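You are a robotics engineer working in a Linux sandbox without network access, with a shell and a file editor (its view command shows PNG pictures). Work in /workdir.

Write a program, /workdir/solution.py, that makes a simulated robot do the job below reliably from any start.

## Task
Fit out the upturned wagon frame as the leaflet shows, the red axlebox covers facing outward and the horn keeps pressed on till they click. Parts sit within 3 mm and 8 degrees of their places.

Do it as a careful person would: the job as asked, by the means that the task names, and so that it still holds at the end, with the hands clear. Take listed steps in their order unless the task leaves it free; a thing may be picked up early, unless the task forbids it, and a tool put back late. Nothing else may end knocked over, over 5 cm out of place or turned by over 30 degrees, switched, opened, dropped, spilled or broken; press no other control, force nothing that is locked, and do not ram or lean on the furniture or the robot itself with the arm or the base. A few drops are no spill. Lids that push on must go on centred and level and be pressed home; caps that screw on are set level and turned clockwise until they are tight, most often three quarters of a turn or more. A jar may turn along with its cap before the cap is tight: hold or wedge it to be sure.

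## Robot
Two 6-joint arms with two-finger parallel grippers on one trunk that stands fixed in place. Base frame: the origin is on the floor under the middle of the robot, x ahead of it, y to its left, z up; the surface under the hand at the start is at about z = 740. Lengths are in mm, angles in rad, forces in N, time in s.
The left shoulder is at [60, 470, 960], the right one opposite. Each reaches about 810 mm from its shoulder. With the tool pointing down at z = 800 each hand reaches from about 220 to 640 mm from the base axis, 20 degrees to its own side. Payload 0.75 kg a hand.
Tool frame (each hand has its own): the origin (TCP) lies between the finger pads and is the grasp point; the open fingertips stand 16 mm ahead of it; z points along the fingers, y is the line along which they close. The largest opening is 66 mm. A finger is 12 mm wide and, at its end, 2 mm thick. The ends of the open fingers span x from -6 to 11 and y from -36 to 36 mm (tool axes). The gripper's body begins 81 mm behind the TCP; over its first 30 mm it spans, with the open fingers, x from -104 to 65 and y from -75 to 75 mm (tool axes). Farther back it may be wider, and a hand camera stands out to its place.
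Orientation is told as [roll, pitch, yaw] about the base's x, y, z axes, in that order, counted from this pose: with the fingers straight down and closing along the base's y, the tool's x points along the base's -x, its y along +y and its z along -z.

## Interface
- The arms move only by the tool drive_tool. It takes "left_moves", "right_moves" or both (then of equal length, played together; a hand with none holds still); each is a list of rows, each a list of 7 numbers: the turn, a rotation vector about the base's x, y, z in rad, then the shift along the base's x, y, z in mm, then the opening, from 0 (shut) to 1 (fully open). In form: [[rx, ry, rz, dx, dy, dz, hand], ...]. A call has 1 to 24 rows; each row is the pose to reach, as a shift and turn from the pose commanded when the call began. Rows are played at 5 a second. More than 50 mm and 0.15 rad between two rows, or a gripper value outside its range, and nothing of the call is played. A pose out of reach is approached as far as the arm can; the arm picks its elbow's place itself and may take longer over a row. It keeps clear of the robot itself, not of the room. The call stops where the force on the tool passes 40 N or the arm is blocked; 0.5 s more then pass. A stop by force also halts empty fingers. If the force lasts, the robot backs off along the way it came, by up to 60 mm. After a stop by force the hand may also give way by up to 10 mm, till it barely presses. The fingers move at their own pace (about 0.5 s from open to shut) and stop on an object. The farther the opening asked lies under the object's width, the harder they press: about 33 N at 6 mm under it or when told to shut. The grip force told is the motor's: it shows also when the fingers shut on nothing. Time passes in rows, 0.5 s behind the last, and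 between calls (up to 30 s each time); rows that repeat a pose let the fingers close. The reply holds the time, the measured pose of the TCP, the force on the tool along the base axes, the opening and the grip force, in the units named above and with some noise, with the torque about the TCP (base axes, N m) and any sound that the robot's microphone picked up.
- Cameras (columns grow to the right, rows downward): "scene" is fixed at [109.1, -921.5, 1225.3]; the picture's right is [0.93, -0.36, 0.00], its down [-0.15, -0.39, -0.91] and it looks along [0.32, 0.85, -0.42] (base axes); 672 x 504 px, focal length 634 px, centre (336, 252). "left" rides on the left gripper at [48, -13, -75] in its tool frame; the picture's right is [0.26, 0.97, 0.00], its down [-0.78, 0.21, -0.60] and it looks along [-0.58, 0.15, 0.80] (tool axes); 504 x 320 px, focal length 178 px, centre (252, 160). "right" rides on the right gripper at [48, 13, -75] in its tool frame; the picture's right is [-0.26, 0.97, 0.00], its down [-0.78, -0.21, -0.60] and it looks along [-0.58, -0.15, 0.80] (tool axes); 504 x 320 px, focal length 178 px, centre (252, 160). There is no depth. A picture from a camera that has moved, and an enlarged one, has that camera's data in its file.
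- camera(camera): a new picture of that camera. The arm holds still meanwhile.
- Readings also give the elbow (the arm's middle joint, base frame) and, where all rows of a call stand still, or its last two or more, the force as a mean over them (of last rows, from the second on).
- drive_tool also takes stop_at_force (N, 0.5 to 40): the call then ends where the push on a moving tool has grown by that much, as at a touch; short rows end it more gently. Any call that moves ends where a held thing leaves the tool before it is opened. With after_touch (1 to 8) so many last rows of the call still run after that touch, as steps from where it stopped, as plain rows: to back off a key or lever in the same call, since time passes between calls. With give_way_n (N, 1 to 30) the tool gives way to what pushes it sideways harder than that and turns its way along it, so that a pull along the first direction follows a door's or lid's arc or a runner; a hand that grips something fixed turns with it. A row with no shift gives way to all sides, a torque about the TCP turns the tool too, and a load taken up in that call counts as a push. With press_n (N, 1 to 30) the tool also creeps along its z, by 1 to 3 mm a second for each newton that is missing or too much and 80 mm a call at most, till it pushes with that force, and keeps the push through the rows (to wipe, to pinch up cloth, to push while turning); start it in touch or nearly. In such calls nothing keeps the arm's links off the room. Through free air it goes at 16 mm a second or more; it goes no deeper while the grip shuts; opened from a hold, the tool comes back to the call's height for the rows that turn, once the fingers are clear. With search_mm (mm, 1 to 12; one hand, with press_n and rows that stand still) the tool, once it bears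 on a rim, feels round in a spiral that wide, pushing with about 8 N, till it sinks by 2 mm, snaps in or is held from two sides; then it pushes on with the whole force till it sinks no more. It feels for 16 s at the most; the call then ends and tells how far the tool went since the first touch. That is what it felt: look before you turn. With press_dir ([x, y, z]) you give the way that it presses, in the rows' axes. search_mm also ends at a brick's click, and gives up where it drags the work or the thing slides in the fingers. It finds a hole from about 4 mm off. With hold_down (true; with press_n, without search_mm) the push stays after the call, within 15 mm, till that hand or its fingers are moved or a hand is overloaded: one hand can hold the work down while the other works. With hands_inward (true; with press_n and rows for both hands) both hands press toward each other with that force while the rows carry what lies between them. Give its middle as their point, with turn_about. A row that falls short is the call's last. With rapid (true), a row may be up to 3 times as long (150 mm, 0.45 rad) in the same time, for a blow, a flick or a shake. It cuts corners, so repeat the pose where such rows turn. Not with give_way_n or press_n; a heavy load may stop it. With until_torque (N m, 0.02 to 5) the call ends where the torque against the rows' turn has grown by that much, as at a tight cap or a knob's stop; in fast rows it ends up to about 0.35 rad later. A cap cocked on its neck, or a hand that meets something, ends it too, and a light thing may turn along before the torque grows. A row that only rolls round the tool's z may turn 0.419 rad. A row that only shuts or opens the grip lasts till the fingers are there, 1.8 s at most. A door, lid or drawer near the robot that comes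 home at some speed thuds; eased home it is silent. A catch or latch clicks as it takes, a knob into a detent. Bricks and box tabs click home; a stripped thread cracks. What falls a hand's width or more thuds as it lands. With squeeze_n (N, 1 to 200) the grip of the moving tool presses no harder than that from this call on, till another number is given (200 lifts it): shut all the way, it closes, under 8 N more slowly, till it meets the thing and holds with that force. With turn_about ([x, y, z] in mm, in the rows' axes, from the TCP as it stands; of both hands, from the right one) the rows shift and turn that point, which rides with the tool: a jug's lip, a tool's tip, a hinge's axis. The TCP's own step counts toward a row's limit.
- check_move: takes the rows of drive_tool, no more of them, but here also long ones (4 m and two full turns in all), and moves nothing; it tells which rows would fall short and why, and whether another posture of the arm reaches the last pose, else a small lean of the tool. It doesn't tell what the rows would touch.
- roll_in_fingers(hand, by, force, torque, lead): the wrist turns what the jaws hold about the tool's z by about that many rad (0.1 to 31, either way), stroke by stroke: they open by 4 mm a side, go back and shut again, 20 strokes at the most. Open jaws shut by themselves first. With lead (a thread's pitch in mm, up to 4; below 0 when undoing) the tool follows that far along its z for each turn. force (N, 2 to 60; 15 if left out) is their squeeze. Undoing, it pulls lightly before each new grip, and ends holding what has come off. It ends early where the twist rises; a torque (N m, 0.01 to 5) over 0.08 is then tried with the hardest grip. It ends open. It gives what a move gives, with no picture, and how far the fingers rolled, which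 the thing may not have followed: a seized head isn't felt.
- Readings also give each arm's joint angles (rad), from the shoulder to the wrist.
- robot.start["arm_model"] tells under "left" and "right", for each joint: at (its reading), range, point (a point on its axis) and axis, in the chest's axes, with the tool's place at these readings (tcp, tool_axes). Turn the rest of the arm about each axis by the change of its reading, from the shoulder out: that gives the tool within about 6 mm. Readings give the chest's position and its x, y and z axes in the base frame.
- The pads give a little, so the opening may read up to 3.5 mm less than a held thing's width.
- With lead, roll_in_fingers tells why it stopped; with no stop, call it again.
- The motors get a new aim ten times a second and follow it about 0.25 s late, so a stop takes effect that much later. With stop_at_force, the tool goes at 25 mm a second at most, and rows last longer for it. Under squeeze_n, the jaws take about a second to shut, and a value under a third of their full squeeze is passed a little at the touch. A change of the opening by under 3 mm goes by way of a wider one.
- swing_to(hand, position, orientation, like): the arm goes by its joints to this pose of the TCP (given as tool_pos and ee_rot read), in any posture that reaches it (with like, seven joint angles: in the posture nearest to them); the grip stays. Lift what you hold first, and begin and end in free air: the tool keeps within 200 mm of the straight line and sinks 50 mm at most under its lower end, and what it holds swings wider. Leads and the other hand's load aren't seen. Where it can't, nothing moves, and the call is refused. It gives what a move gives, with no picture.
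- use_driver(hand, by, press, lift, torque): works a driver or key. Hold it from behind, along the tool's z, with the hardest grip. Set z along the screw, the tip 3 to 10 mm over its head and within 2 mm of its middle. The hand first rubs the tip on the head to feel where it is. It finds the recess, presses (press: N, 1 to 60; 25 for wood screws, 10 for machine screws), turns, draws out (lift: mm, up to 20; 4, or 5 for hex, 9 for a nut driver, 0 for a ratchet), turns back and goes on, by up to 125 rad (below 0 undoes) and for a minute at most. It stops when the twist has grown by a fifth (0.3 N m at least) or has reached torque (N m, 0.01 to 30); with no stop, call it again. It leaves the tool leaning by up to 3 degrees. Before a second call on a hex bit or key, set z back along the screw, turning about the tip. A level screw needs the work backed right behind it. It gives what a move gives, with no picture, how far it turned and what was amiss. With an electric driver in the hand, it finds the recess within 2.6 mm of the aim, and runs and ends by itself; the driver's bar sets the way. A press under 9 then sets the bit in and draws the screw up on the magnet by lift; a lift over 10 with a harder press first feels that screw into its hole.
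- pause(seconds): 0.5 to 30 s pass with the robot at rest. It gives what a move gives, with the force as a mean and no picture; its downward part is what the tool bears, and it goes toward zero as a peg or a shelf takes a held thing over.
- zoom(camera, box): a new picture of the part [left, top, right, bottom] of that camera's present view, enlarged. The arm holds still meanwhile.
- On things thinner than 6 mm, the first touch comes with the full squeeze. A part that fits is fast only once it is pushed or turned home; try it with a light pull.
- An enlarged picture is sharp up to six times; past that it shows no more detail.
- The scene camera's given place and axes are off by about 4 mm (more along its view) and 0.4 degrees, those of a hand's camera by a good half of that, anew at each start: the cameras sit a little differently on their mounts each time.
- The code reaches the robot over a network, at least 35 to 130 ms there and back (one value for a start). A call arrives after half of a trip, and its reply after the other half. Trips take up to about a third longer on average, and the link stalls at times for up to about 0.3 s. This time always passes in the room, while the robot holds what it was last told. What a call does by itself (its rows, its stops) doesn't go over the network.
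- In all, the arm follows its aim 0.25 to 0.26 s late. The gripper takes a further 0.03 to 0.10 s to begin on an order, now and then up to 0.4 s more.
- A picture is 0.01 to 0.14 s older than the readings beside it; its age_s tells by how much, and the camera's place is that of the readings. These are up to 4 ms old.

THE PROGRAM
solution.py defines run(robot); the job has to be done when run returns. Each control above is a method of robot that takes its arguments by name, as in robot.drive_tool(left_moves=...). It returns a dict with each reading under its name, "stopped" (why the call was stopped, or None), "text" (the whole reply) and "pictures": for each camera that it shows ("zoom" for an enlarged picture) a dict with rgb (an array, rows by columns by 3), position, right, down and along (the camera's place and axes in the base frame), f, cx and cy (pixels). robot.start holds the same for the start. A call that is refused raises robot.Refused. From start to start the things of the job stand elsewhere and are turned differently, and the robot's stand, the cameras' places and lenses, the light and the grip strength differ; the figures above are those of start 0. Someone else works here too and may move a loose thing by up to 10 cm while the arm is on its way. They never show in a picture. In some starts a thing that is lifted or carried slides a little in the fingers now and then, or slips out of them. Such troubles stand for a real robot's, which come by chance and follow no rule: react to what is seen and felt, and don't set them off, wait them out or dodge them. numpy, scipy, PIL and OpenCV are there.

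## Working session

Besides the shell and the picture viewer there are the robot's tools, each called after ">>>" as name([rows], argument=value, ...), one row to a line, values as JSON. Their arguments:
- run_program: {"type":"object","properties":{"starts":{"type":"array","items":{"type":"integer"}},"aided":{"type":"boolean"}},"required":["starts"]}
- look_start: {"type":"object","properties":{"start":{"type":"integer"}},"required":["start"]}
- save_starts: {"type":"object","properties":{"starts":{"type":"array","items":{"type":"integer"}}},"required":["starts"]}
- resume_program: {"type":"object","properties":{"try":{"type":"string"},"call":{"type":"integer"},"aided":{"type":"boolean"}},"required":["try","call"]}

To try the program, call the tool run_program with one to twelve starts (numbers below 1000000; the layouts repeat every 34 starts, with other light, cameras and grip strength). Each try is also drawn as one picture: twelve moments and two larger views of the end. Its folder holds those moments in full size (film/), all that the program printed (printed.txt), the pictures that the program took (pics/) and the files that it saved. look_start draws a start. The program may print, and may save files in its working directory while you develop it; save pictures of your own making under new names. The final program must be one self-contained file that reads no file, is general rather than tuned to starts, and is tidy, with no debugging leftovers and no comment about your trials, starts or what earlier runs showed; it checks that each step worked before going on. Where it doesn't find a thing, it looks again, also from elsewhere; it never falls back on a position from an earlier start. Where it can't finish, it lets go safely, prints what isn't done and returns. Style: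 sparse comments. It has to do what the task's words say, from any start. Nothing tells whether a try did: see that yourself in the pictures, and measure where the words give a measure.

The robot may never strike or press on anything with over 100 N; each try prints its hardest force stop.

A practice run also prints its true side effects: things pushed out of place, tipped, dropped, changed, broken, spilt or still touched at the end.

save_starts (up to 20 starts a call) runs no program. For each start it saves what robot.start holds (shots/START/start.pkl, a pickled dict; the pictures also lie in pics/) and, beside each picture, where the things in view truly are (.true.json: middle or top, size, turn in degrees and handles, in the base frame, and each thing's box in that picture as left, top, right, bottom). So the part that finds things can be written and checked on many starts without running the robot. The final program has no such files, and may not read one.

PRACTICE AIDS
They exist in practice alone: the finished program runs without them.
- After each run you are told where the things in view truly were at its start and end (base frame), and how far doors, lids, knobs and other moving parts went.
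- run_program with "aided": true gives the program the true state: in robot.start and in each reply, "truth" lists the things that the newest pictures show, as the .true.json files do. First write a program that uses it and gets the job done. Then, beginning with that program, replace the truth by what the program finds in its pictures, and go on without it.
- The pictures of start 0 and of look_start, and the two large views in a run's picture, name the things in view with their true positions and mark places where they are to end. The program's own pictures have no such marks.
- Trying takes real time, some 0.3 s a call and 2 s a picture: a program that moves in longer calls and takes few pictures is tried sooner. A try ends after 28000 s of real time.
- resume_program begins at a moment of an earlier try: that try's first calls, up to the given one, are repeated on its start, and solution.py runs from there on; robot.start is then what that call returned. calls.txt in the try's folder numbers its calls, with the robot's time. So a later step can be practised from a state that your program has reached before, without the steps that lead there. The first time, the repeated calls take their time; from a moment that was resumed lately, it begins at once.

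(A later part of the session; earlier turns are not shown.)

```bash
cd /workdir && cat src/j_handler.py
```

```text
# ---------------------------------------------------------------- handling parts

def sits(kind, T, place, mm=2.8, degrees=7):
    miss = step_to(T, matched(kind, T, place))
    return miss[:3] @ way_in(kind, place) < mm - 0.8 and norm(miss[:3]) < mm and norm(miss[3:]) < degrees * DEG


def filling(place, load, T):
    """The tool's pose, turned least from T, that puts its load in the place."""
    return matched(load.kind, T @ load.T, place) @ inv(load.T)


class Handler(Scout):
    """Picks parts up, fits them and sets them down."""

    def reach_for(self, arm, goal, way):
        arm.glide(shifted(goal, -14 * way), way, 10, 1.5)
        for left in (7, 2.5, 0.2):
            arm.creep(shifted(goal, -left * way), way)

    def pick(self, plan):
        arm, part, bench = plan.arm, plan.part, self.bench
        away = unit(Z - plan.pick.T[:3, 1] * plan.pick.T[2, 1])
        self.go(arm, shifted(plan.pick.T, 32 * away + part.bias * Z), OPEN)
        view = arm.look_at(part.middle, SPANS[part.kind])
        found = refit(part.kind, shifted(part.T, part.bias * Z), [view], bench.wagon() + bench.loose(part), belief((2, 2, 0.5), 1))
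        trace("before pick", part.kind, found.score, step_to(part.T, found.T)[:3], part.bias)
        bench.parts.remove(part)
        bench.hints.append((part.kind, part.T))
        if found.score < 0.45 or norm(found.T[:3, 3] - part.middle) > 6:
            raise Trouble(f"the {part.kind} has been moved")
        arm.jaws(plan.pick.opening)
        goal = shifted(plan.pick.T, found.T[:3, 3] - part.middle)
        self.reach_for(arm, goal, -away)
        trace("at pick", step_to(goal, arm.T)[:3], step_to(goal, arm.T)[3:] / DEG)
        off = (goal - arm.T)[:3, 3] @ arm.T[:3, :3] * [1, 0, 1]
        arm.jaws(0, 3)
        trace("width", arm.width, plan.grip.width, arm.reply[arm.name + "_gripper_force"])
        lying = inv(plan.pick.T) @ part.T
        across = np.ptp(at(lying, part.shape.hull)[:, 1])
        askew = part.kind not in ROUND and across > plan.grip.width + 2 and arm.width > plan.grip.width + 0.8
        if not plan.grip.width - 5 < arm.width < (across if askew else plan.grip.width) + 4:
            raise Trouble(f"the fingers missed the {part.kind}")
        arm.load = Part(part.kind, shifted(lying if askew else inv(plan.grip.T), off))
        self.lift(arm)
        if arm.width < plan.grip.width - 5:
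            raise Trouble(f"the {part.kind} has slipped")
        bench.hints.pop()
        self.check_load(arm)
        if askew:
            raise Trouble(f"the {part.kind} sits askew in the fingers")

    def lift(self, arm, height=40):
        """Raises the hand; a buffer that sticks in its hole is drawn out first."""
        if arm.load and arm.load.kind == "buffer":
            T = arm.T @ arm.load.T
            for place in self.bench.frame @ PLACES["buffer"]:
                if norm((T - place)[:3, 3]) < 20 and angle(T[:3, 2], place[:3, 2]) < 25 * DEG:
                    self.press(arm, shifted(arm.T, 24 * place[:3, 2]), place[:3, 2], 14)
                    if norm((arm.T @ arm.load.T - place)[:3, 3]) < ENTRY["buffer"] - 2:
                        self.bench.parts.append(Part("buffer", arm.T @ arm.load.T))
                        self.let_go(arm, arm.width + 10)
                        raise Trouble("a buffer sticks in its hole")
        goal = shifted(arm.T, height * Z)
        arm.line(goal if arm.reaches(goal) else arm.drawn_in(goal), 10)

    def let_go(self, arm, opening):
        arm.jaws(opening)
        arm.load = None
        self.lift(arm, 45)

    def check_load(self, arm, view=None):
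        """Measures how the part sits in the fingers."""
        load = arm.load
        view = view or arm.look_at(at(arm.T, load.middle), SPANS[load.kind])
        T = arm.T @ load.T
        found = refit(load.kind, T, [view], self.bench.wagon(), belief((1.5, 0.4, 1), (1.5, 4, 1.5), arm.T[:3, :3]))
        step = step_to(load.T, inv(arm.T) @ found.T)
        trace("in hand", found.score, step[:3], step[3:] / DEG)
        if found.score > 0.4:
            load.T = inv(arm.T) @ found.T
        return found.score > 0.4

    def check_frame(self, arm, views, more=()):
        """The frame as this arm sees it now."""
        bench = self.bench
        blockers = [(*thing, 0.5) for thing in [*bench.wagon()[1:], *bench.loose(), *more]]
        blockers += [(arm.load.shape, arm.T @ arm.load.T, 1.5)] if arm.load else []
        prior = belief((4, 4, 1.5), (0.3, 0.3, 2))
        best = Fit(bench.frame)
        for start in [bench.frame, *scatter(np.array([bench.frame] * 10), (5, 5, 0), (0, 0, 1.5))]:
            found = fit(FRAME, start, views[:1], blockers, prior, (8, 5, 3), gap=5)
            found = fit(FRAME, found.T, views, blockers, prior, (4, 2), anchor=start, gap=5)
            best = max(best, found, key=lambda f: f.score)
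            if best.score > 0.66:
                break
        step = step_to(bench.frame, best.T)
        trace("frame", best.score, step[:3], step[3:] / DEG)
        if best.score < 0.55:
            raise Trouble("the frame has been moved")
        bench.move_frame(best.T)
        return best.T

    def find_frame(self, arm):
        """Looks for the frame from above, near where it was and then farther around."""
        bench = self.bench
        for distance, turn, mm in ((260, 0, 15), (360, 40, 70), (400, -30, 150)):
            self.face(arm, bench.frame[:3, 3] + 30 * Z, distance, turn * arm.side, 15)
            found = spot_frame([arm.look()], scatter(np.array([bench.frame] * 40 * mm), (mm, mm, 0), (0, 0, 4 + mm / 5)))
            trace("find frame", found.score, found.count, step_to(bench.frame, found.T)[:3], step_to(bench.frame, found.T)[3:] / DEG)
            if found.score > 0.55 and found.count > 300:
                return bench.move_frame(found.T)
        raise Trouble("the wagon frame is not to be seen")

    def aim(self, arm, place, in_sight=False):
        """Takes new pictures of the load and of a place on the frame. Gives the place's pose."""
        held = at(arm.T, arm.load.middle)
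        toward = at(self.bench.frame, place[:3, 3]) - held
        views = [arm.look(), arm.look_at(held + unit(toward) * min(norm(toward) / 2, 12), SPANS[arm.load.kind] + 15)]
        frame = self.check_frame(arm, views)
        if not self.check_load(arm, views[1]) and in_sight:
            raise Trouble(f"the {arm.load.kind} is not seen in the fingers")
        return frame @ place

    def line_up(self, arm, place, planned, way):
        """Brings the load to the mouth of its place. Gives the tool's final pose."""
        load, mouth = arm.load, ENTRY[arm.load.kind] + 2
        target = self.aim(arm, place, True)
        for attempt in range(5):
            arm.glide(shifted(filling(target, load, planned), -mouth * way), way, HOVER[load.kind] - mouth, 0.9 + 0.15 * attempt)
            target = self.aim(arm, place)
            goal = filling(target, load, arm.T)
            miss = step_to(arm.T @ load.T, goal @ load.T)
            trace("lined up", miss[:3] @ self.bench.frame[:3, :3], miss[3:] @ self.bench.frame[:3, :3] / DEG)
            if norm(np.cross(miss[:3], way)) < 1.1 + 0.15 * attempt and norm(miss[3:]) < (2.5 + 0.5 * attempt) * DEG:
                return goal
        raise Trouble(f"the {load.kind} can't be lined up")

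    def press(self, arm, goal, way, most, at_end=3.0):
        """Creeps on till the tool is past the goal or is held back by so many newtons. Tells whether something clicked."""
        start = left = (goal - arm.T)[:3, 3] @ way
        softness, sent, lag, click = arm.softness(way)[1], 0, 0, False
        while not click and left > -0.5 * at_end and lag < softness * (most if left > 1.2 else at_end):
            if lag > 2.5:
                more = min(3, 4 / softness)
                arm.shove(way, more)
                sent += more * softness
                if left > 2 and most > 4:
                    arm.rock()
                    goal = shifted(arm.T, way * ((goal - arm.T)[:3, 3] @ way))
            else:
                sent += max(arm.creep(shifted(goal, at_end * way), way, 0.5, 3), 0.5)
            left = (goal - arm.T)[:3, 3] @ way
            sent = max(sent, start - left)
            lag, click = sent - start + left, "snap" in arm.reply.get("heard", "")
            trace("press", (arm.T - goal)[:3, 3] @ self.bench.frame[:3, :3], lag / softness, -arm.force @ way, arm.reply.get("heard", ""))
        if lag > 3:
            arm.shove(way, (1 - lag) / softness)
        return click

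    def insert(self, arm, place, stand):
        kind = arm.load.kind
        way = way_in(kind, self.bench.frame @ place)
        self.go(arm, shifted(stand.T, -HOVER[kind] * way + 10 * (1 + way[2]) * Z))
        for _ in range(4):
            goal = self.line_up(arm, place, stand.T, way)
            if self.press(arm, goal, way, PUSH[kind], PUSH[kind] if kind == "keep" else 3):
                break
            left = (self.aim(arm, place) - arm.T @ arm.load.T)[:3, 3]
            trace("seated", left @ self.bench.frame[:3, :3])
            if left @ way < SLIDE[kind]:
                break
            arm.line(shifted(arm.T, (left @ way - ENTRY[kind] - 10) * way), 4)
        else:
            raise Trouble(f"the {kind} doesn't go in")
        self.let_go(arm, stand.opening)

    def set_down(self, arm, stand):
        load = arm.load
        self.go(arm, shifted(stand.T, 30 * Z))
        height = 6 if self.check_load(arm) else 22
        goal = filling(stand.place, load, stand.T)
        arm.glide(shifted(goal, height * Z), -Z, 20, 5)
        self.press(arm, goal, -Z, 4, 4)
        self.bench.hints.append((load.kind, arm.T @ load.T))
        self.let_go(arm, stand.opening)

    def push_home(self, index):
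        """Pushes on a buffer's head with the fingertips, if they can get there."""
        bench, options = self.bench, []
        place = bench.frame @ PLACES["buffer"][index]
        way = way_in("buffer", place)
        tools = (shifted(place, -12 * way) @ SYMMETRIES["buffer"][::2, None] @ TOUCHES).reshape(-1, 4, 4)
        for arm in self.arms:
            costs = arm.strain(tools) + 4 * np.maximum(0.35 - tools[:, :3, 2] @ way, 0)
            options.append((best_stand(arm, tools, costs, np.ones(len(tools)), bench.things(), 15, -15 * way), arm))
        stand, arm = min(options, key=lambda option: option[0].cost)
        trace("push home", index, stand.cost, arm.name)
        if stand.T is None:
            return None
        touch = inv(bench.frame) @ shifted(stand.T, 12 * way)
        self.go(arm, shifted(stand.T, 30 * Z), 4)
        goal = self.check_frame(arm, [arm.look()]) @ touch
        arm.glide(shifted(goal, -7 * way), way, 8, 4)
        self.press(arm, goal, way, 4)
        arm.line(shifted(arm.T, -12 * way), 4)
        self.lift(arm)
        arm.jaws(OPEN)
        return arm

    def fetch(self, part):
        """Pinches whatever of a far part the fingertips just reach, and draws it nearer. Tells whether they did reach it."""
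        def tool(tip, tilt):
            R = about_z(heading(out)) @ about_y(-tilt * DEG) @ DOWN
            return pose(tip + 5 * np.sin(tilt * DEG) * Z - R @ TIP, R)

        bench, arm = self.bench, self.nearest(part.middle)
        out, points = unit((part.middle - arm.shoulder) * [1, 1, 0]), at(part.T, SKINS[part.kind])
        depths, lowest = (points - part.middle) @ out, bench.height(part.middle) + part.bias + 1.5
        for depth, tilt in itertools.product(np.arange(5, depths.min() + 1, -2), range(24, 54, 2)):
            tip = points[depths < depth].mean(0)
            tip += out * (depth - (tip - part.middle) @ out) + (lowest - tip[2]) * Z
            goal = tool(tip, tilt)
            if arm.reaches(goal, -10) and gap(at(goal, PALM_SKIN), bench.things(part)) > 4:
                break
        else:
            return False
        trace("fetch", part.kind, part.middle, depth, tilt, arm.joints(goal) - arm.offsets)
        self.go(arm, tool(tip - 40 * out + 45 * Z, tilt - 12), 2 * abs((points - tip)[depths < depth + 8] @ goal[:3, 1]).max() + 14)
        arm.line(tool(tip - 8 * out + 10 * Z, tilt - 1), 6, 1.5)
        self.press(arm, goal, unit(out - Z), 3)
        trace("at fetch", step_to(goal, arm.T)[:3], step_to(goal, arm.T)[3:] / DEG, arm.force)
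        bench.parts.remove(part)
        bench.hints.append((part.kind, part.T))
        arm.jaws(0, 3)
        held = inv(arm.T) @ part.T
        arm.line(tool(tip - 60 * out + 4 * Z, tilt - 9), 6, 1.5)
        if arm.width > 4:
            bench.hints[-1] = part.kind, arm.T @ held
        arm.jaws(arm.width + 16)
        arm.line(tool(tip - 80 * out + 50 * Z, tilt - 18), 10)
        return True

    def tow_stand(self, end, path):
        grips, options = TOW_GRIPS[end], []
        for arm in self.arms:
            costs = np.max([arm.strain(frame @ grips) for frame in path], 0)
            rolls = np.array([[arm.joints(frame @ grip)[5] for frame in path[[0, -1]]] for grip in grips])
            costs[(abs(rolls).max(1) > 2.7) | (np.ptp(rolls, axis=1) > 2.5)] = np.inf
            options.append((best_stand(arm, path[0] @ grips, costs, np.full(len(grips), 20), self.bench.things(), 25), arm))
        return min(options, key=lambda option: option[0].cost)

    def tow(self, end, path):
        """Draws the frame along by a headstock."""
        bench, (stand, arm) = self.bench, self.tow_stand(end, path)
        if stand.T is None:
            raise Trouble("the frame can't be gripped")
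        grip = inv(path[0]) @ stand.T
        self.go(arm, shifted(stand.T, 42 * Z), stand.opening)
        frame = self.check_frame(arm, [arm.look()])
        arm.glide(shifted(frame @ grip, 20 * Z), -Z, 16, 3)
        for left in (10, 3, 0):
            arm.creep(shifted(frame @ grip, left * Z), -Z)
        arm.jaws(0, 3)
        if not 9 < arm.width < 16:
            raise Trouble("the fingers missed the frame")
        tools = [shifted(T @ grip, (frame @ grip - stand.T)[:3, 3] + 3 * Z) for T in path[1:]]
        arm.follow([arm.joints(T) - arm.offsets for T in tools])
        for _ in range(3):
            arm.nudge(np.clip((tools[-1] - arm.T)[:3, 3] * [1, 1, 0], -12, 12))
        trace("towed", (tools[-1] - arm.T)[:3, 3], arm.force, arm.width)
        arm.follow([arm.q])
        bench.move_frame(path[-1])
        self.let_go(arm, stand.opening)
        self.find_frame(arm)
```

```bash
cd /workdir && cat src/a_geom.py src/b_parts.py
```

```text
import copy
import itertools
from collections import Counter
from contextlib import suppress
from functools import cache, cached_property, lru_cache

import cv2
import numpy as np
from scipy import ndimage
from scipy.optimize import least_squares, nnls
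from scipy.spatial import ConvexHull
from scipy.spatial.transform import Rotation

# ---------------------------------------------------------------- poses

X, Y, Z = np.eye(3)
DEG = np.pi / 180
norm = np.linalg.norm
RANDOM = np.random.default_rng(0)


def unit(v):
    return v / np.maximum(norm(v, axis=-1, keepdims=True), 1e-12)


def rot(vector):
    return cv2.Rodrigues(np.asarray(vector, float))[0]


def rotvec(R):
    return Rotation.from_matrix(R).as_rotvec()


def pose(p=(0, 0, 0), R=np.eye(3)):
    T = np.eye(4)
    T[:3, :3], T[:3, 3] = R, p
    return T


def inv(T):
    return pose(-T[:3, :3].T @ T[:3, 3], T[:3, :3].T)


def at(T, points):
    return np.asarray(points, float) @ T[:3, :3].T + T[:3, 3]


def shifted(T, by):
    return pose(T[:3, 3] + by, T[:3, :3])


def moved(T, step):
    """T shifted by step[:3] and turned about its own origin by step[3:]."""
    return pose(T[:3, 3] + step[:3], rot(step[3:]) @ T[:3, :3])


def step_to(A, B):
    return np.r_[B[:3, 3] - A[:3, 3], rotvec(B[:3, :3] @ A[:3, :3].T)]


def wrap(a):
    return (a + np.pi) % (2 * np.pi) - np.pi


def heading(v):
    return np.arctan2(v[1], v[0])


def angle(a, b):
    return np.arccos(np.clip(unit(a) @ unit(b), -1, 1))


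# ---------------------------------------------------------------- shapes

def box(x, y, z):
    return np.array(list(itertools.product(x, y, z)), float)


def circle(r, z, n=32):
    a = np.arange(n) * 2 * np.pi / n
    return np.c_[r * np.cos(a), r * np.sin(a), np.full(n, z)]


def lathe(*profile, n=32):
    return np.vstack([circle(r, z, n) for r, z in profile])


def crossing(low, high, eye, rays):
    """The indices of the rays that pass through a box."""
    rays = np.where(np.abs(rays) < 1e-9, 1e-9, rays)
    a, b = (low - eye) / rays, (high - eye) / rays
    return np.flatnonzero(np.minimum(a, b).max(1) <= np.maximum(a, b).min(1))


class Solid:
    """The convex hull of some points."""

    def __init__(self, points, paint):
        hull = ConvexHull(points)
        self.paint = paint
        self.corners = points[hull.vertices]
        self.low, self.high = points.min(0), points.max(0)
        self.planes = hull.equations[np.unique(np.round(hull.equations, 4) + 0.0, axis=0, return_index=True)[1]]
        self.faces = points[hull.simplices]
        self.edges = []
        for i, (corners, neighbours) in enumerate(zip(hull.simplices, hull.neighbors)):
            for k, j in enumerate(neighbours):
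                n1, n2 = hull.equations[[i, j], :3]
                if i < j and n1 @ n2 < 0.99999:
                    self.edges.append((*points[np.delete(corners, k)], n1, n2))

    def distance(self, points):
        return (points @ self.planes[:, :3].T + self.planes[:, 3]).max(1)

    def entry(self, eye, rays, grow=0.0):
        """Where along each ray the solid begins, in ray lengths; inf for a miss."""
        out = np.full(len(rays), np.inf)
        near = crossing(self.low - grow, self.high + grow, eye, rays)
        if len(near):
            speed = rays[near] @ self.planes[:, :3].T
            speed[np.abs(speed) < 1e-9] = 1e-9
            t = (grow - self.planes[:, 3] - self.planes[:, :3] @ eye) / speed
            first = np.where(speed < 0, t, -np.inf).max(1)
            last = np.where(speed > 0, t, np.inf).min(1)
            out[near] = np.where((first < last) & (last > 0), first, np.inf)
        return out


class Shape:
    """Convex solids, with points along all edges that a camera may see."""

    def __init__(self, solids, loops=(), spacing=0.5):
        self.solids = [Solid(np.asarray(points, float), paint) for points, paint in solids]
        self.corners = np.vstack([s.corners for s in self.solids])
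        self.hull = self.corners[ConvexHull(self.corners).vertices]
        self.low, self.high = self.hull.min(0), self.hull.max(0)
        self.bounds = box(*zip(self.low, self.high))
        edges = [(*e, k) for k, s in enumerate(self.solids) for e in s.edges]
        edges += [(a, b, n, n, -1) for loop, n in loops for a, b in zip(loop, np.roll(loop, 1, 0))]
        a, b, n1, n2, owner = (np.array(column) for column in zip(*edges))
        count = np.ceil(norm(b - a, axis=1) / spacing).astype(int)
        e = np.repeat(np.arange(len(a)), count)
        part = np.concatenate([(np.arange(n) + 0.5) / n for n in count])
        P, along = a[e] + (b - a)[e] * part[:, None], unit(b - a)[e]
        keep = (owner[e] < 0) | ~self._seams(P, along, n1[e], n2[e], owner[e])
        e = e[keep]
        self.P, self.along, self.n1, self.n2, self.owner = P[keep], along[keep], n1[e], n2[e], owner[e]
        self.length = (norm(b - a, axis=1) / count)[e]
        self.round = ((self.n1 * self.n2).sum(1) > 0.94) & (self.owner >= 0)
        self.rank = np.arange(len(e)) * 0.618034 % 1

    def _seams(self, P, along, n1, n2, owner):
        """Edge points that are buried, or where a face runs on flush in the same paint."""
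        seam = np.zeros(len(P), bool)
        paints = np.array([s.paint for s in self.solids])[owner]
        for k, solid in enumerate(self.solids):
            near = np.flatnonzero((owner != k) & ((P > solid.low - 0.1) & (P < solid.high + 0.1)).all(1))
            seam[near] |= solid.distance(P[near] + 0.02 * unit(n1[near] + n2[near])) < 0
            for n, other in ((n1[near], n2[near]), (n2[near], n1[near])):
                on = np.cross(n, along[near])
                beyond = P[near] + 0.05 * on * np.sign((on * other).sum(1))[:, None]
                flush = (solid.distance(beyond - 0.01 * n) < 0) & (solid.distance(beyond + 0.01 * n) > 0)
                seam[near] |= flush & (paints[near] == solid.paint)
        return seam

    def subset(self, which):
        """Some of the solids, as an obstacle."""
        other = copy.copy(self)
        other.solids = self.solids[which]
        return other

    def outline(self, eye):
        """Edge points turned toward the eye: indices and places."""
        to_eye = eye - self.P
        f1, f2 = (to_eye * self.n1).sum(1) > 0, (to_eye * self.n2).sum(1) > 0
        i = np.flatnonzero(np.where(self.round, f1 != f2, f1 | f2))
        return i, self.P[i]

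    def hides(self, eye, points, grow=-0.03):
        hidden = np.zeros(len(points), bool)
        near = crossing(self.low - grow, self.high + grow, eye, points - eye)
        if len(near):
            rays = points[near] - eye
            first = np.min([solid.entry(eye, rays, grow) for solid in self.solids], 0)
            hidden[near] = first < 1 - 0.1 / norm(rays, axis=1)
        return hidden

    def skin(self, spacing):
        """Points all over the surface."""
        points = [self.corners]
        for a, b, c in np.vstack([solid.faces for solid in self.solids]):
            n = int(1.5 * max(norm(b - a), norm(c - a), norm(c - b)) / spacing) + 1
            i, j = np.triu_indices(n + 1)
            points.append(a + np.outer(i / n, b - a) + np.outer((j - i) / n, c - a))
        points = np.vstack(points)
        return points[np.unique(np.round(points / spacing), axis=0, return_index=True)[1]]

    def distance(self, points, reach=30.0):
        out = np.full(len(points), float(reach))
        for solid in self.solids:
            gap = norm(np.maximum(0, np.maximum(solid.low - points, points - solid.high)), axis=1)
            near = np.flatnonzero(gap < np.maximum(out, 1e-6))
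            if len(near):
                d = solid.distance(points[near])
                out[near] = np.minimum(out[near], np.where(gap[near] > 0, np.maximum(d, gap[near]), d))
        return out
# ---------------------------------------------------------------- the kit and the gripper, in mm

SIGNS = list(itertools.product((1, -1), repeat=2))
ORDER = ("buffer", "cylinder", "spring", "axlebox", "wheelset", "keep")
AXLE, SIDE, END = 65.0, 66.0, 125.0


def frame_shape():
    solids = [(box((-END, END), (-78, 78), (0, 6)), "wood"), (lathe((20.4, 6), (20.4, 15)), "grey")]
    loops = [(circle(16.4, 15.01), Z)]
    for s in (1, -1):
        solids += [(box((s * 113, s * END), (-78, 78), (6, 34)), "red"),
                   (box((-113, 113), (s * 59, s * 73), (6, 22)), "grey"),
                   (box((s * 24, s * 30), (-59, 59), (6, 15)), "grey"),
                   (box((s * END, s * 142), (-2, 2), (8, 22)), "black")]
    for s, t in SIGNS:
        seat = np.array([s * AXLE, t * SIDE, 0])
        solids.append((lathe((3.7, 22), (3.7, 28.8), (2.5, 30), n=20) + seat, "steel"))
        loops += [(circle(r, 0)[:, [2, 0, 1]] + [s * (END + 0.05), t * 44, 20], s * X) for r in (5.7, 9.2)]
        for k in (1, -1):
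            horn = [box((k * 10.4, k * 18), (-2, 2), (22, 65.5)), box((k * 11.6, k * 16.8), (-0.8, 0.8), (68,))]
            stay = [box((k * 18, k * 36.1), (-1.55, 1.55), (22,)), box((k * 18,), (-1.55, 1.55), (52,))]
            solids += [(np.vstack(horn) + seat, "grey"), (np.vstack(stay) + seat, "grey")]
    return Shape(solids, loops, spacing=1.0)


def axlebox_shape():
    solids = [(box((-3.35, 3.35), (-8, 8), (-10, -1.2)), "bronze"),
              (box((-5.55, 5.55), (6.2, 8), (-1.2, 10)), "bronze"),
              (lathe((6.4, 8), (6.4, 9.6), (5.7, 10.6))[:, [0, 2, 1]] + Z, "red")]
    for s in (1, -1):
        cheek = [box((s * 3.35, s * 10), (-8, 8), (-10, 6.4)), box((s * 5.55, s * 10), (-8, 8), (10,))]
        solids.append((np.vstack(cheek), "bronze"))
    for s, t in SIGNS:
        lip = [box((s * 10, s * 13.5), (t * 2.45, t * 8), (-7.5, 10)), box((s * 10, s * 13.5), (t * 3.9, t * 8), (-10,))]
        solids.append((np.vstack(lip), "bronze"))
    return Shape(solids)


def wheelset_shape():
    solids, loops = [(lathe((6, -41.7), (6, 41.7)), "steel")], []
    for s in (1, -1):
        solids += [(lathe((31.3, s * 41.7), (31.3, s * 43.2), n=64), "steel"),
                   (lathe((29.2, s * 43.2), (28.4, s * 50.4), n=64), "wheel"),
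                   (lathe((6, s * 50.4), (6, s * 56.4)), "steel"),
                   (lathe((2.9, s * 56.4), (2.9, s * 70.8), n=20), "steel")]
        loops += [(circle(24.8, s * 41.69, 64), -s * Z), (circle(24.8, s * 50.41, 64), s * Z)]
    return Shape(solids, loops, spacing=1.0)


def finger_shape(side):
    def section(x, y, z):
        return box(x, np.array(y) * side, (z,))

    tip, neck = section((-1.6, 8.46), (0, 1.46), 16), section((-21.25, 18.82), (5.5, 26.1), -38)
    bulge = [section((-24, 27), (6, 28), -43), section((-29, 30), (7, 29), -52), section((-25, 25), (8, 29), -63)]
    return Shape([(np.vstack([tip, neck]), "black"), (np.vstack([neck, *bulge]), "black"),
                  (box((-22, 22), (8 * side, 29 * side), (-80, -63)), "black")], spacing=0.7)


FRAME = frame_shape()
FLOOR, IRONWORK = FRAME.subset(slice(1)), FRAME.subset(slice(1, None))
SHAPES = {
    "buffer": Shape([(lathe((2.7, -27.5), (4, -26.2), (4, -12)), "steel"), (lathe((12, -12), (12, -10)), "black"),
                     (lathe((8.25, -10), (7.6, 10)), "black"), (lathe((5, 10), (5, 17.4)), "steel"),
                     (lathe((12, 17.4), (12, 19.5)), "steel")]),
    "cylinder": Shape([(lathe((14.5, -16), (15.85, -14.6), (15.85, 8), n=48), "black"),
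                       (lathe((15.85, 8), (17.4, 11.2), n=48), "black"),
                       (lathe((14.95, 11.2), (14, 14.2), (2.35, 18)), "black"), (lathe((2.35, 18), (2.35, 25.9), n=20), "steel")],
                      [(circle(15, 11.21), Z)]),
    "spring": Shape([(lathe((5.2, -8.8), (5.7, -8), (5.7, 8), (5.2, 8.8), n=24), "blue")]),
    "axlebox": axlebox_shape(),
    "wheelset": wheelset_shape(),
    "keep": Shape([(box((-22, 22), (-6, 6), (-6, 6)), "black")]
                  + [(lathe((3.1, 6), (3.1, 7.2), (2.4, 8.1), n=6) + s * 14.4 * X, "steel") for s in (1, -1)],
                  [(box((-19.9, 19.9), (-3.65, 3.65), (-6.01,))[[0, 1, 3, 2]], -Z)]),
}
BOARD = Shape([(box((-150, 150), (-110, 110), (0, 10)), "wood")], spacing=2.0)
BOARD_TOP = Shape([(box((-148.5, 148.5), (-108.5, 108.5), (9.9, 10)), "wood")], spacing=20.0)
PEGS = Shape([(lathe((4.5, 10), (4.5, 18), n=8) + [x, 74.5, 0], "wood") for x in (55, -3.5, -62, -120.5)], spacing=4.0)
LEAFLET = Shape([(np.vstack([box((0, 230), (-212, 212), (0,)), box((147,), (-212, 212), (267,))]), "white")], spacing=20.0)
FINGERS = {side: finger_shape(side) for side in (1, -1)}
PALM = Shape([(box((-33, 33), (-76, 76), (-110, -79)), "black"), (box((-40, 26), (-28, 28), (-215, -110)), "black"),
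              (box((33, 66), (-27, 27), (-98, -72)), "black"), (box((-114, -40), (-23, 23), (-150, -100)), "black")],
             spacing=4.0)


def places(kind):
    """Where the parts of a kind end, in the frame's axes."""
    if kind == "buffer":
        return [pose((s * (END + 12), t * 44, 20), rot(s * 90 * DEG * Y)) for s, t in SIGNS]
    if kind == "cylinder":
        return [pose((0, 0, 22))]
    if kind == "wheelset":
        return [pose((s * AXLE, 0, 51.7), rot(90 * DEG * X)) for s in (1, -1)]
    height = {"spring": 31, "axlebox": 50, "keep": 67}[kind]
    return [pose((s * AXLE, t * SIDE, height), rot((t < 0) * np.pi * Z)) for s, t in SIGNS]


def way_in(kind, place):
    return -place[:3, 2] if kind == "buffer" else -Z


PLACES = {kind: places(kind) for kind in SHAPES}
ENTRY = {"spring": 9, "cylinder": 9, "axlebox": 28, "wheelset": 19, "keep": 7, "buffer": 15.5}
HOVER = {"spring": 64, "cylinder": 25, "axlebox": 44, "wheelset": 36, "keep": 23, "buffer": 33}
PUSH = {"spring": 8, "cylinder": 10, "axlebox": 11, "wheelset": 10, "keep": 18, "buffer": 5}  # N
SLIDE = {"spring": 5, "cylinder": 5, "axlebox": 12, "wheelset": 6, "keep": 1.5, "buffer": 2}  # goes home alone from there


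def fingers_at(T, width):
    return [(shape, T @ pose(side * width / 2 * Y)) for side, shape in FINGERS.items()]


FINGER_SKINS = {side: np.vstack([fine[fine[:, 2] > -12], coarse[coarse[:, 2] <= -12]])
                for side, shape in FINGERS.items() for fine, coarse in [(shape.skin(2.5), shape.skin(5))]}
PALM_SKIN = PALM.skin(12)
SKINS = {kind: shape.skin(5) for kind, shape in SHAPES.items()}


def finger_skin(width):
    return np.vstack([skin + side * width / 2 * Y for side, skin in FINGER_SKINS.items()])
```

```bash
cd /workdir && cat src/d_arm.py src/g_bench.py
```

```text
# ---------------------------------------------------------------- arms

DOWN = np.diag([-1.0, 1.0, -1.0])
OPEN = 66.0
TRUNK = 215.0


class Trouble(Exception):
    """A step did not work out; the scene has to be looked at anew."""


def about_z(a):
    c, s = np.cos(a), np.sin(a)
    return np.array([[c, -s, 0], [s, c, 0], [0, 0, 1]])


def about_y(a):
    c, s = np.cos(a), np.sin(a)
    return np.array([[c, 0, s], [0, 1, 0], [-s, 0, c]])


def trunk_room(poses):
    """How far the hand stays from the robot's body in each pose."""
    corners = PALM.hull @ poses[:, :3, :3].transpose(0, 2, 1) + poses[:, None, :3, 3]
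    return np.maximum(corners[..., 0] - 172, corners[..., 2] - 915).min(1)


class Arm:
    """One arm. Poses are true ones: the readings corrected by the joints' offsets."""

    LOW = np.array([-2.9, -1.7, 0.0, -2.0, 0.3, -2.9])
    HIGH = np.array([2.9, 1.17, 3.0, 2.0, 2.1, 2.9])

    def __init__(self, robot, name):
        self.robot, self.name = robot, name
        self.side = 1 if name == "left" else -1
        model = robot.start["arm_model"][name]
        joints = np.array([model["point"][i] for i in (1, 3, 5)] + [model["tcp"]])
        self.shoulder = joints[0] + np.round(robot.start["chest position"])
        self.upper, self.fore, self.hand = norm(np.diff(joints, axis=0), axis=1)
        self.stretch = self.upper + self.fore - 20  # beyond this, friction shows as a force that stops the arm
        self.crank = model["at"][3] - angle(joints[1] - joints[0], joints[2] - joints[1])
        self.offsets = np.zeros(6)
        self.opening = OPEN
        self.gains = np.ones(3)
        self.load = None
        self.note(robot.start)
        self.aim = self.q.copy()
        self.synced = False
        self.lens = robot.start["pictures"][name]
        self.mount = self.told_mount = inv(self.T) @ camera_pose(self.lens)
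        self.told_shift = np.zeros(3)

    def forward(self, q):
        R = about_z(q[0])
        p = self.shoulder + R @ about_y(q[1] + self.crank)[:, 2] * self.upper
        R = R @ about_y(q[1] + q[2])
        p = p + R[:, 2] * self.fore
        R = R @ about_z(q[3]) @ about_y(q[4]) @ about_z(q[5])
        return pose(p + R[:, 2] * self.hand, R)

    def wrist(self, T):
        return T[:3, 3] - T[:3, 2] * self.hand - self.shoulder

    def joints(self, T):
        w = self.wrist(T)
        bend = np.arccos(np.clip((w @ w - self.upper ** 2 - self.fore ** 2) / (2 * self.upper * self.fore), -1, 1))
        lift = (np.arctan2(norm(w[:2]), w[2])
                - np.arctan2(self.fore * np.sin(bend), self.upper + self.fore * np.cos(bend)))
        M = (about_z(heading(w)) @ about_y(lift + bend)).T @ T[:3, :3]
        return np.array([heading(w), lift - self.crank, bend + self.crank,
                         heading(M[:, 2]), np.arccos(np.clip(M[2, 2], -1, 1)), np.arctan2(M[2, 1], -M[2, 0])])

    def reaches(self, T, spare=0.0):
        wrist = self.wrist(T)
        if norm(wrist) > self.stretch - spare:
            return False
        if wrist[0] + self.shoulder[0] < TRUNK or trunk_room(T[None])[0] < 10:
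            return False
        q = self.joints(T) - self.offsets
        margin = spare * np.array([0, 0.003, 0, 0.01, 0.005, 0.01])
        return bool(((q > self.LOW + margin) & (q < self.HIGH - margin)).all())

    def strain(self, poses):
        """How awkward each of many poses is."""
        wrists = poses[:, :3, 3] - poses[:, :3, 2] * self.hand - self.shoulder
        stretch, tilt = norm(wrists, axis=1), np.arccos(np.clip(-poses[:, 2, 2], -1, 1))
        spare, slope = self.stretch - stretch, np.arccos(wrists[:, 2] / stretch)
        upper, fore = (np.arccos(np.clip((stretch ** 2 + a ** 2 - b ** 2) / (2 * a * stretch), -1, 1))
                       for a, b in ((self.upper, self.fore), (self.fore, self.upper)))
        forearms = unit(wrists * [1, 1, 0]) * np.sin(slope + fore)[:, None] + np.outer(np.cos(slope + fore), Z)
        bent = np.arccos(np.clip((forearms * poses[:, :3, 2]).sum(1), -1, 1)) - self.offsets[4]
        cost = (np.maximum(70 - spare, 0) / 40) ** 2 + (np.maximum(300 - stretch, 0) / 80) ** 2 + (tilt / (40 * DEG)) ** 2
        room = np.minimum(trunk_room(poses) - 10, wrists[:, 0] + self.shoulder[0] - TRUNK)
        cost += (np.maximum(25 - room, 0) / 20) ** 2 + (np.maximum(25 - spare, 0) / 12) ** 2
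        within = (slope - upper - self.crank - self.offsets[1] < self.HIGH[1] - 0.01) & (bent > self.LOW[4] + 0.02)
        return np.where(within & (spare > 2) & (room > 0) & (tilt < 62 * DEG), cost, np.inf)

    def drawn_in(self, T):
        """The pose, shifted toward the shoulder if it lies too far out."""
        w = self.wrist(T)
        limit = np.sqrt(max((self.stretch - 12) ** 2 - w[2] ** 2, 1))
        return shifted(T, -unit(w * [1, 1, 0]) * max(norm(w[:2]) - limit, 0))

    @property
    def T(self):
        return self.forward(self.q + self.offsets)

    def note(self, reply):
        R = Rotation.from_euler("xyz", reply[self.name + "_ee_rot"]).as_matrix() @ DOWN
        self.q = self.joints(pose(reply[self.name + "_tool_pos"], R))
        self.width = reply[self.name + "_gripper_width"]
        self.force = np.array(reply[self.name + "_ft_force"])
        self.reply = reply

    def lead(self, q, way):
        """What to add to the joints' aims for the arm's weight and for friction along the way they turn."""
        elbow = self.upper * np.sin(q[1] + self.crank)
        wrist = self.fore * np.sin(q[1] + q[2])
        tool = self.hand * (about_y(q[1] + q[2]) @ about_z(q[3]) @ about_y(q[4]))[0, 2]
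        sag = 1e-5 * np.array([0, 4.3 * elbow + 3.9 * wrist + 1.3 * tool, 2.6 * wrist + tool, 0, 0, 0])
        if self.load and self.load.kind == "wheelset":
            sag += 1e-5 * np.array([0, 1.35 * (elbow + wrist + tool), 1.7 * (wrist + tool), 0, 0, 0])
        friction = 0.53 * np.abs(sag) + [0.002, 0.005, 0.005, 0.003, 0.003, 0.002]
        return way * friction - sag

    def play(self, aims, **options):
        """Sends the joints through these aims."""
        if not self.synced:
            self.sync()
        queue = []
        for p, q in zip([self.aim] + aims, aims):
            step = step_to(self.forward(p), self.forward(q))
            queue += list(np.linspace(p, q, 2 + int(max(norm(step[:3]) / 42, norm(step[3:]) / 0.13, *abs(q - p) / 0.15)))[1:])
        while queue:
            batch, queue = queue[:24], queue[24:]
            steps = [step_to(self.forward(self.aim), self.forward(q)) for q in batch]
            rows = [[*s[3:].tolist(), *s[:3].tolist(), float(self.opening / OPEN)] for s in steps]
            self.note(self.robot.drive_tool(**{self.name + "_moves": rows}, **options))
            self.aim = batch[-1]
            if self.reply["stopped"] or any("out of reach" in key for key in self.reply):
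                self.synced = False
                raise Trouble(f"{self.name} arm: {self.reply['stopped'] or 'out of reach'}")

    def sync(self):
        """Makes the commanded pose a known one, as it is not after a stop."""
        self.aim = self.q + self.lead(self.q, 0)
        T = self.forward(self.aim)
        turn = Rotation.from_matrix(T[:3, :3] @ DOWN).as_euler("xyz")
        try:
            self.note(self.robot.swing_to(hand=self.name, position=T[:3, 3].tolist(), orientation=turn.tolist()))
            self.synced = True
        except self.robot.Refused:
            self.aim = self.q.copy()

    def path(self, start, goal, mm=20.0, degrees=5.0):
        """Joint angles along a straight line; the last joint turns the way its limits allow."""
        first, last = self.joints(start)[5], self.joints(goal)[5]
        a, b = start[:3, 2], goal[:3, 2]
        step = np.r_[goal[:3, 3] - start[:3, 3], unit(np.cross(a, b)) * angle(a, b)]
        roll = last - first - wrap(heading(self.wrist(goal)) - heading(self.wrist(start)))
        n = int(max(norm(step[:3]) / mm, np.hypot(angle(a, b), roll) / (degrees * DEG))) + 1
        path = np.array([[*self.joints(moved(start, step * t))[:5], first + (last - first) * t] for t in np.linspace(0, 1, n + 1)])
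        if abs(path[:, 3]).max() > max(2, *abs(path[[0, -1], 3])):  # the wrist would flip
            path = np.linspace(path[0], path[-1], n + 1)
        return list(path[1:] - self.offsets)

    def follow(self, path, **options):
        self.play([q + self.lead(q, np.clip((q - p) / 0.001, -1, 1)) for p, q in zip([self.q] + path, path)], **options)

    def line(self, goal, mm=20.0, degrees=5.0, **options):
        self.follow(self.path(self.T, goal, mm, degrees), **options)

    def nudge(self, shift, mm=4.0):
        """Shifts the commanded pose. Any turn of it would scatter the tool by a millimetre."""
        start, n = self.forward(self.aim), int(norm(shift) / mm) + 1
        self.play([self.joints(shifted(start, shift * (i + 1) / n)) for i in range(n)])

    def softness(self, way):
        """How far the waist (rad) and the tool (mm) give way to a newton."""
        lever = np.cross(self.T[:3, 3] - self.shoulder, way)[2]
        return lever / 9e4, 0.6 + lever ** 2 / 9e4

    def shove(self, way, newtons):
        """Pushes harder on what holds the tool back, without pushing sideways."""
        aim = self.joints(shifted(self.forward(self.aim), 0.6 * newtons * way))
        aim[0] += newtons * self.softness(way)[0]
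        self.play([(self.aim + aim) / 2, aim])

    def rock(self):
        """Sways shoulder and elbow through their friction, so that a load that has caught can find its way."""
        middle = self.lead(self.q, 0)
        sway = 2 * (middle - self.lead(self.q, np.sign(self.aim - self.q - middle)))
        self.play([self.aim + sway * [0, *corner, 0, 0, 0] for corner in ((1, 0), (1, 1), (0, 1), (0, 0)) for _ in range(4)])

    def course(self, goal, way):
        """The directions in which the three big joints carry the tool as it goes this way, and the slant
        that keeps all three of them turning."""
        q = self.joints(goal)
        levers = unit(np.array([self.wrist(self.forward(q + 1e-4 * e)) - self.wrist(goal) for e in np.eye(6)[:3]])).T
        shares = np.linalg.solve(levers, way)
        levers *= np.where(shares > [0.02, -0.1, -0.1], 1, -1)
        slanted = levers @ np.maximum(abs(shares), (0.16, 0.45, 0.45))
        return levers, slanted / (slanted @ way) - way

    def creep(self, goal, way, gain=0.7, most=15.0):
        """A step toward the goal in which no joint turns back against its friction. Gives its length along the way."""
        levers, miss = self.course(goal, way)[0], (goal - self.T)[:3, 3]
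        wanted = way * np.clip(miss @ way, 0, most) + np.clip(gain * (miss - way * (miss @ way)), -3.5, 3.5)
        step = levers @ nnls(levers, wanted)[0]
        self.nudge(step)
        return step @ way

    def glide(self, goal, way, length, within):
        """Comes in on the goal with the play of all joints taken up, and anew if it ends farther beside it than so."""
        def station(left):
            return shifted(goal, -way * left - slant * min(0.85 * left, 4.5 + 0.7 * max(left + 14 - length, 0)))

        slant, trim = self.course(goal, way)[1], np.zeros(3)
        for _ in range(3):
            gate, start, path = self.joints(shifted(station(length), trim)), self.T, []
            turning = np.clip((self.joints(shifted(station(length), trim + way + slant)) - gate) / 0.0002, -1, 1)
            run_up = gate - turning * [0.006, 0.014, 0.022, 0.004, 0.02, 0]
            if (goal - start)[:3, 3] @ way < length - 22:
                start = shifted(goal, (10 - length) * way)
                path = self.path(self.T, start, 8)
            self.follow(path + self.path(start, self.forward(run_up)) + list(np.linspace(run_up, gate, 5)[1:] - self.offsets))
            trim = np.clip(trim + (station(length) - self.T)[:3, 3], -12, 12)
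            for left in (46, 39, 30, 21, 14, 9, 5, 2, 0):
                if left < length - 2:
                    before = self.T
                    if self.creep(station(left), way, 0.75) - (self.T - before)[:3, 3] @ way > 7:
                        raise Trouble(f"something holds the {self.name} hand back")
            trace("glided", (self.T - goal)[:3, 3] @ about_z(heading(self.wrist(goal))), trim @ about_z(heading(self.wrist(goal))), norm(self.wrist(goal)))
            if norm(np.cross((self.T - goal)[:3, 3], way)) < within:
                break

    def jaws(self, opening, rows=2, **options):
        self.opening = min(opening, OPEN)
        if not self.synced:
            self.sync()
        self.play([self.aim] * rows, **options)

    def rest(self, seconds=0.5):
        self.note(self.robot.pause(seconds=seconds))
        return self.forward(self.q)

    def camera(self, T=None):
        """The hand camera's geometry with the tool at T."""
        return View(self.lens, (self.T if T is None else T) @ self.mount)

    def look(self, pixel=None, zoom=1.0):
        """A picture, enlarged about the pixel if one is given."""
        if pixel is None:
            picture = self.robot.camera(camera=self.name)["pictures"][self.name]
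        else:
            size = np.array(self.lens["rgb"].shape[1::-1])
            half = size / zoom / 2
            middle = np.clip(pixel, half, size - half)
            corners = np.round(np.r_[middle - half, middle + half]).astype(int)
            picture = self.robot.zoom(camera=self.name, box=corners.tolist())["pictures"]["zoom"]
        view = self.view(picture)
        self.q = view.q
        return view

    def view(self, picture):
        q = self.joints(shifted(camera_pose(picture), -self.told_shift) @ inv(self.told_mount))
        T = self.forward(q + self.offsets)
        view = View(picture, T @ self.mount, fingers_at(T, self.width), self.gains)
        view.q = q
        return view

    def look_at(self, point, span):
        """A picture that shows about span mm around the point."""
        camera = self.camera()
        depth = (point - camera.eye) @ camera.T[:3, 2]
        zoom = camera.size[1] / camera.f * depth ** 2 / norm(point - camera.eye) / span
        return self.look(camera.project(point), np.clip(zoom, 1, 6))
# ---------------------------------------------------------------- what is known of the bench

class Part:
    def __init__(self, kind, T):
        self.kind, self.T, self.shape = kind, T, SHAPES[kind]
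        self.bias = 0.0  # how much higher than it stands the nearest arm sees it
        self.stays = False  # it can't be taken out of the frame's way

    @property
    def middle(self):
        return self.T[:3, 3]


class Bench:
    def __init__(self):
        self.frame = self.leaflet = self.outline = None
        self.boards = {}
        self.parts = []
        self.stalls = []  # where wheelsets have stood on a board; there is no room for them elsewhere
        self.fitted = set()
        self.hints = []  # kinds and last poses of parts that have to be looked at again

    def wagon(self, frame=None):
        frame = self.frame if frame is None else frame
        if frame is None:
            return []
        return [(FRAME, frame)] + [(SHAPES[kind], frame @ PLACES[kind][i]) for kind, i in self.fitted]

    def wooden(self):
        return [(BOARD, T) for T in self.boards.values()] + [(FLOOR, self.frame)]

    def known(self):
        """All that is no ground for a part to lie on."""
        return [(IRONWORK, self.frame), *self.wagon()[1:], *self.loose(), (LEAFLET, self.leaflet)]

    def fixtures(self):
        pegs = [(PEGS, self.boards["right"])] if "right" in self.boards else []
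        return [(BOARD, T) for T in self.boards.values()] + pegs + ([] if self.leaflet is None else [(LEAFLET, self.leaflet)])

    def loose(self, without=None):
        return [(part.shape, part.T) for part in self.parts if part is not without]

    def things(self, without=None):
        return self.wagon() + self.fixtures() + self.loose(without)

    def off_boards(self, points):
        """The distance from the nearest board, below 0 on one."""
        gaps = [(abs(at(inv(T), points)[..., :2]) - BOARD.high[:2]).max(-1) for T in self.boards.values()]
        return np.min(gaps + [np.full(points.shape[:-1], 500.0)], 0)

    def room(self, points):
        """How much room the boards and the leaflet leave."""
        sheet = at(inv(self.leaflet), points)
        return np.minimum(self.off_boards(points), np.maximum(-sheet[..., 0], abs(sheet[..., 1]) - 212) - 20)

    def height(self, points):
        return TABLE + np.where(self.off_boards(points) < 0, BOARD.high[2], 6.0 * self.on_frame(points))

    def on_frame(self, points):
        return (abs(at(inv(self.frame), points)[..., :2]) < (END, 78)).all(-1)

    def carries(self, part):
        return self.on_frame(at(part.T, part.shape.hull)).any()

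    def move_frame(self, T):
        """Notes the frame's new pose; what lies on it has gone along."""
        T = on_table(*T[:2, 3], heading(T[:, 0] * (T[:, 0] @ self.frame[:, 0])))
        for part in filter(self.carries, self.parts):
            part.T = T @ inv(self.frame) @ part.T
        self.frame = T

    def inside(self, points):
        """The distance from the table's edge."""
        return -(points[..., :2] @ self.outline[:, :2].T + self.outline[:, 2]).max(-1)

    def add(self, kind, T):
        part = Part(kind, T)
        points = at(T, SKINS[kind])
        ground = np.where(self.off_boards(points) < -1.5, self.height(points), TABLE)
        gap = (points[:, 2] - ground).min()
        if abs(gap) < 4.5:
            part.T, part.bias = shifted(T, -gap * Z), gap
        if kind == "wheelset" and self.off_boards(part.middle) < 0:
            self.stalls.append(part.T)
        self.parts.append(part)
        return part

    def missing(self, kind):
        known = [k for k, _ in self.fitted] + [part.kind for part in self.parts]
        return len(PLACES[kind]) - known.count(kind)


def clearance(points, things, reach=20.0):
    least = reach
    low, high = points.min(0) - reach, points.max(0) + reach
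    for shape, T in things:
        corners = at(T, shape.bounds)
        first, last = corners.min(0), corners.max(0)
        if (first < high).all() and (last > low).all():
            near = points[((points > first - reach) & (points < last + reach)).all(1)]
            if len(near):
                least = min(least, shape.distance(at(inv(T), near), max(least, 0.1)).min())
    return least


def gap(points, things, reach=20.0):
    """The clearance from things and from the table."""
    return min(clearance(points, things, reach), points[:, 2].min() - TABLE)
```

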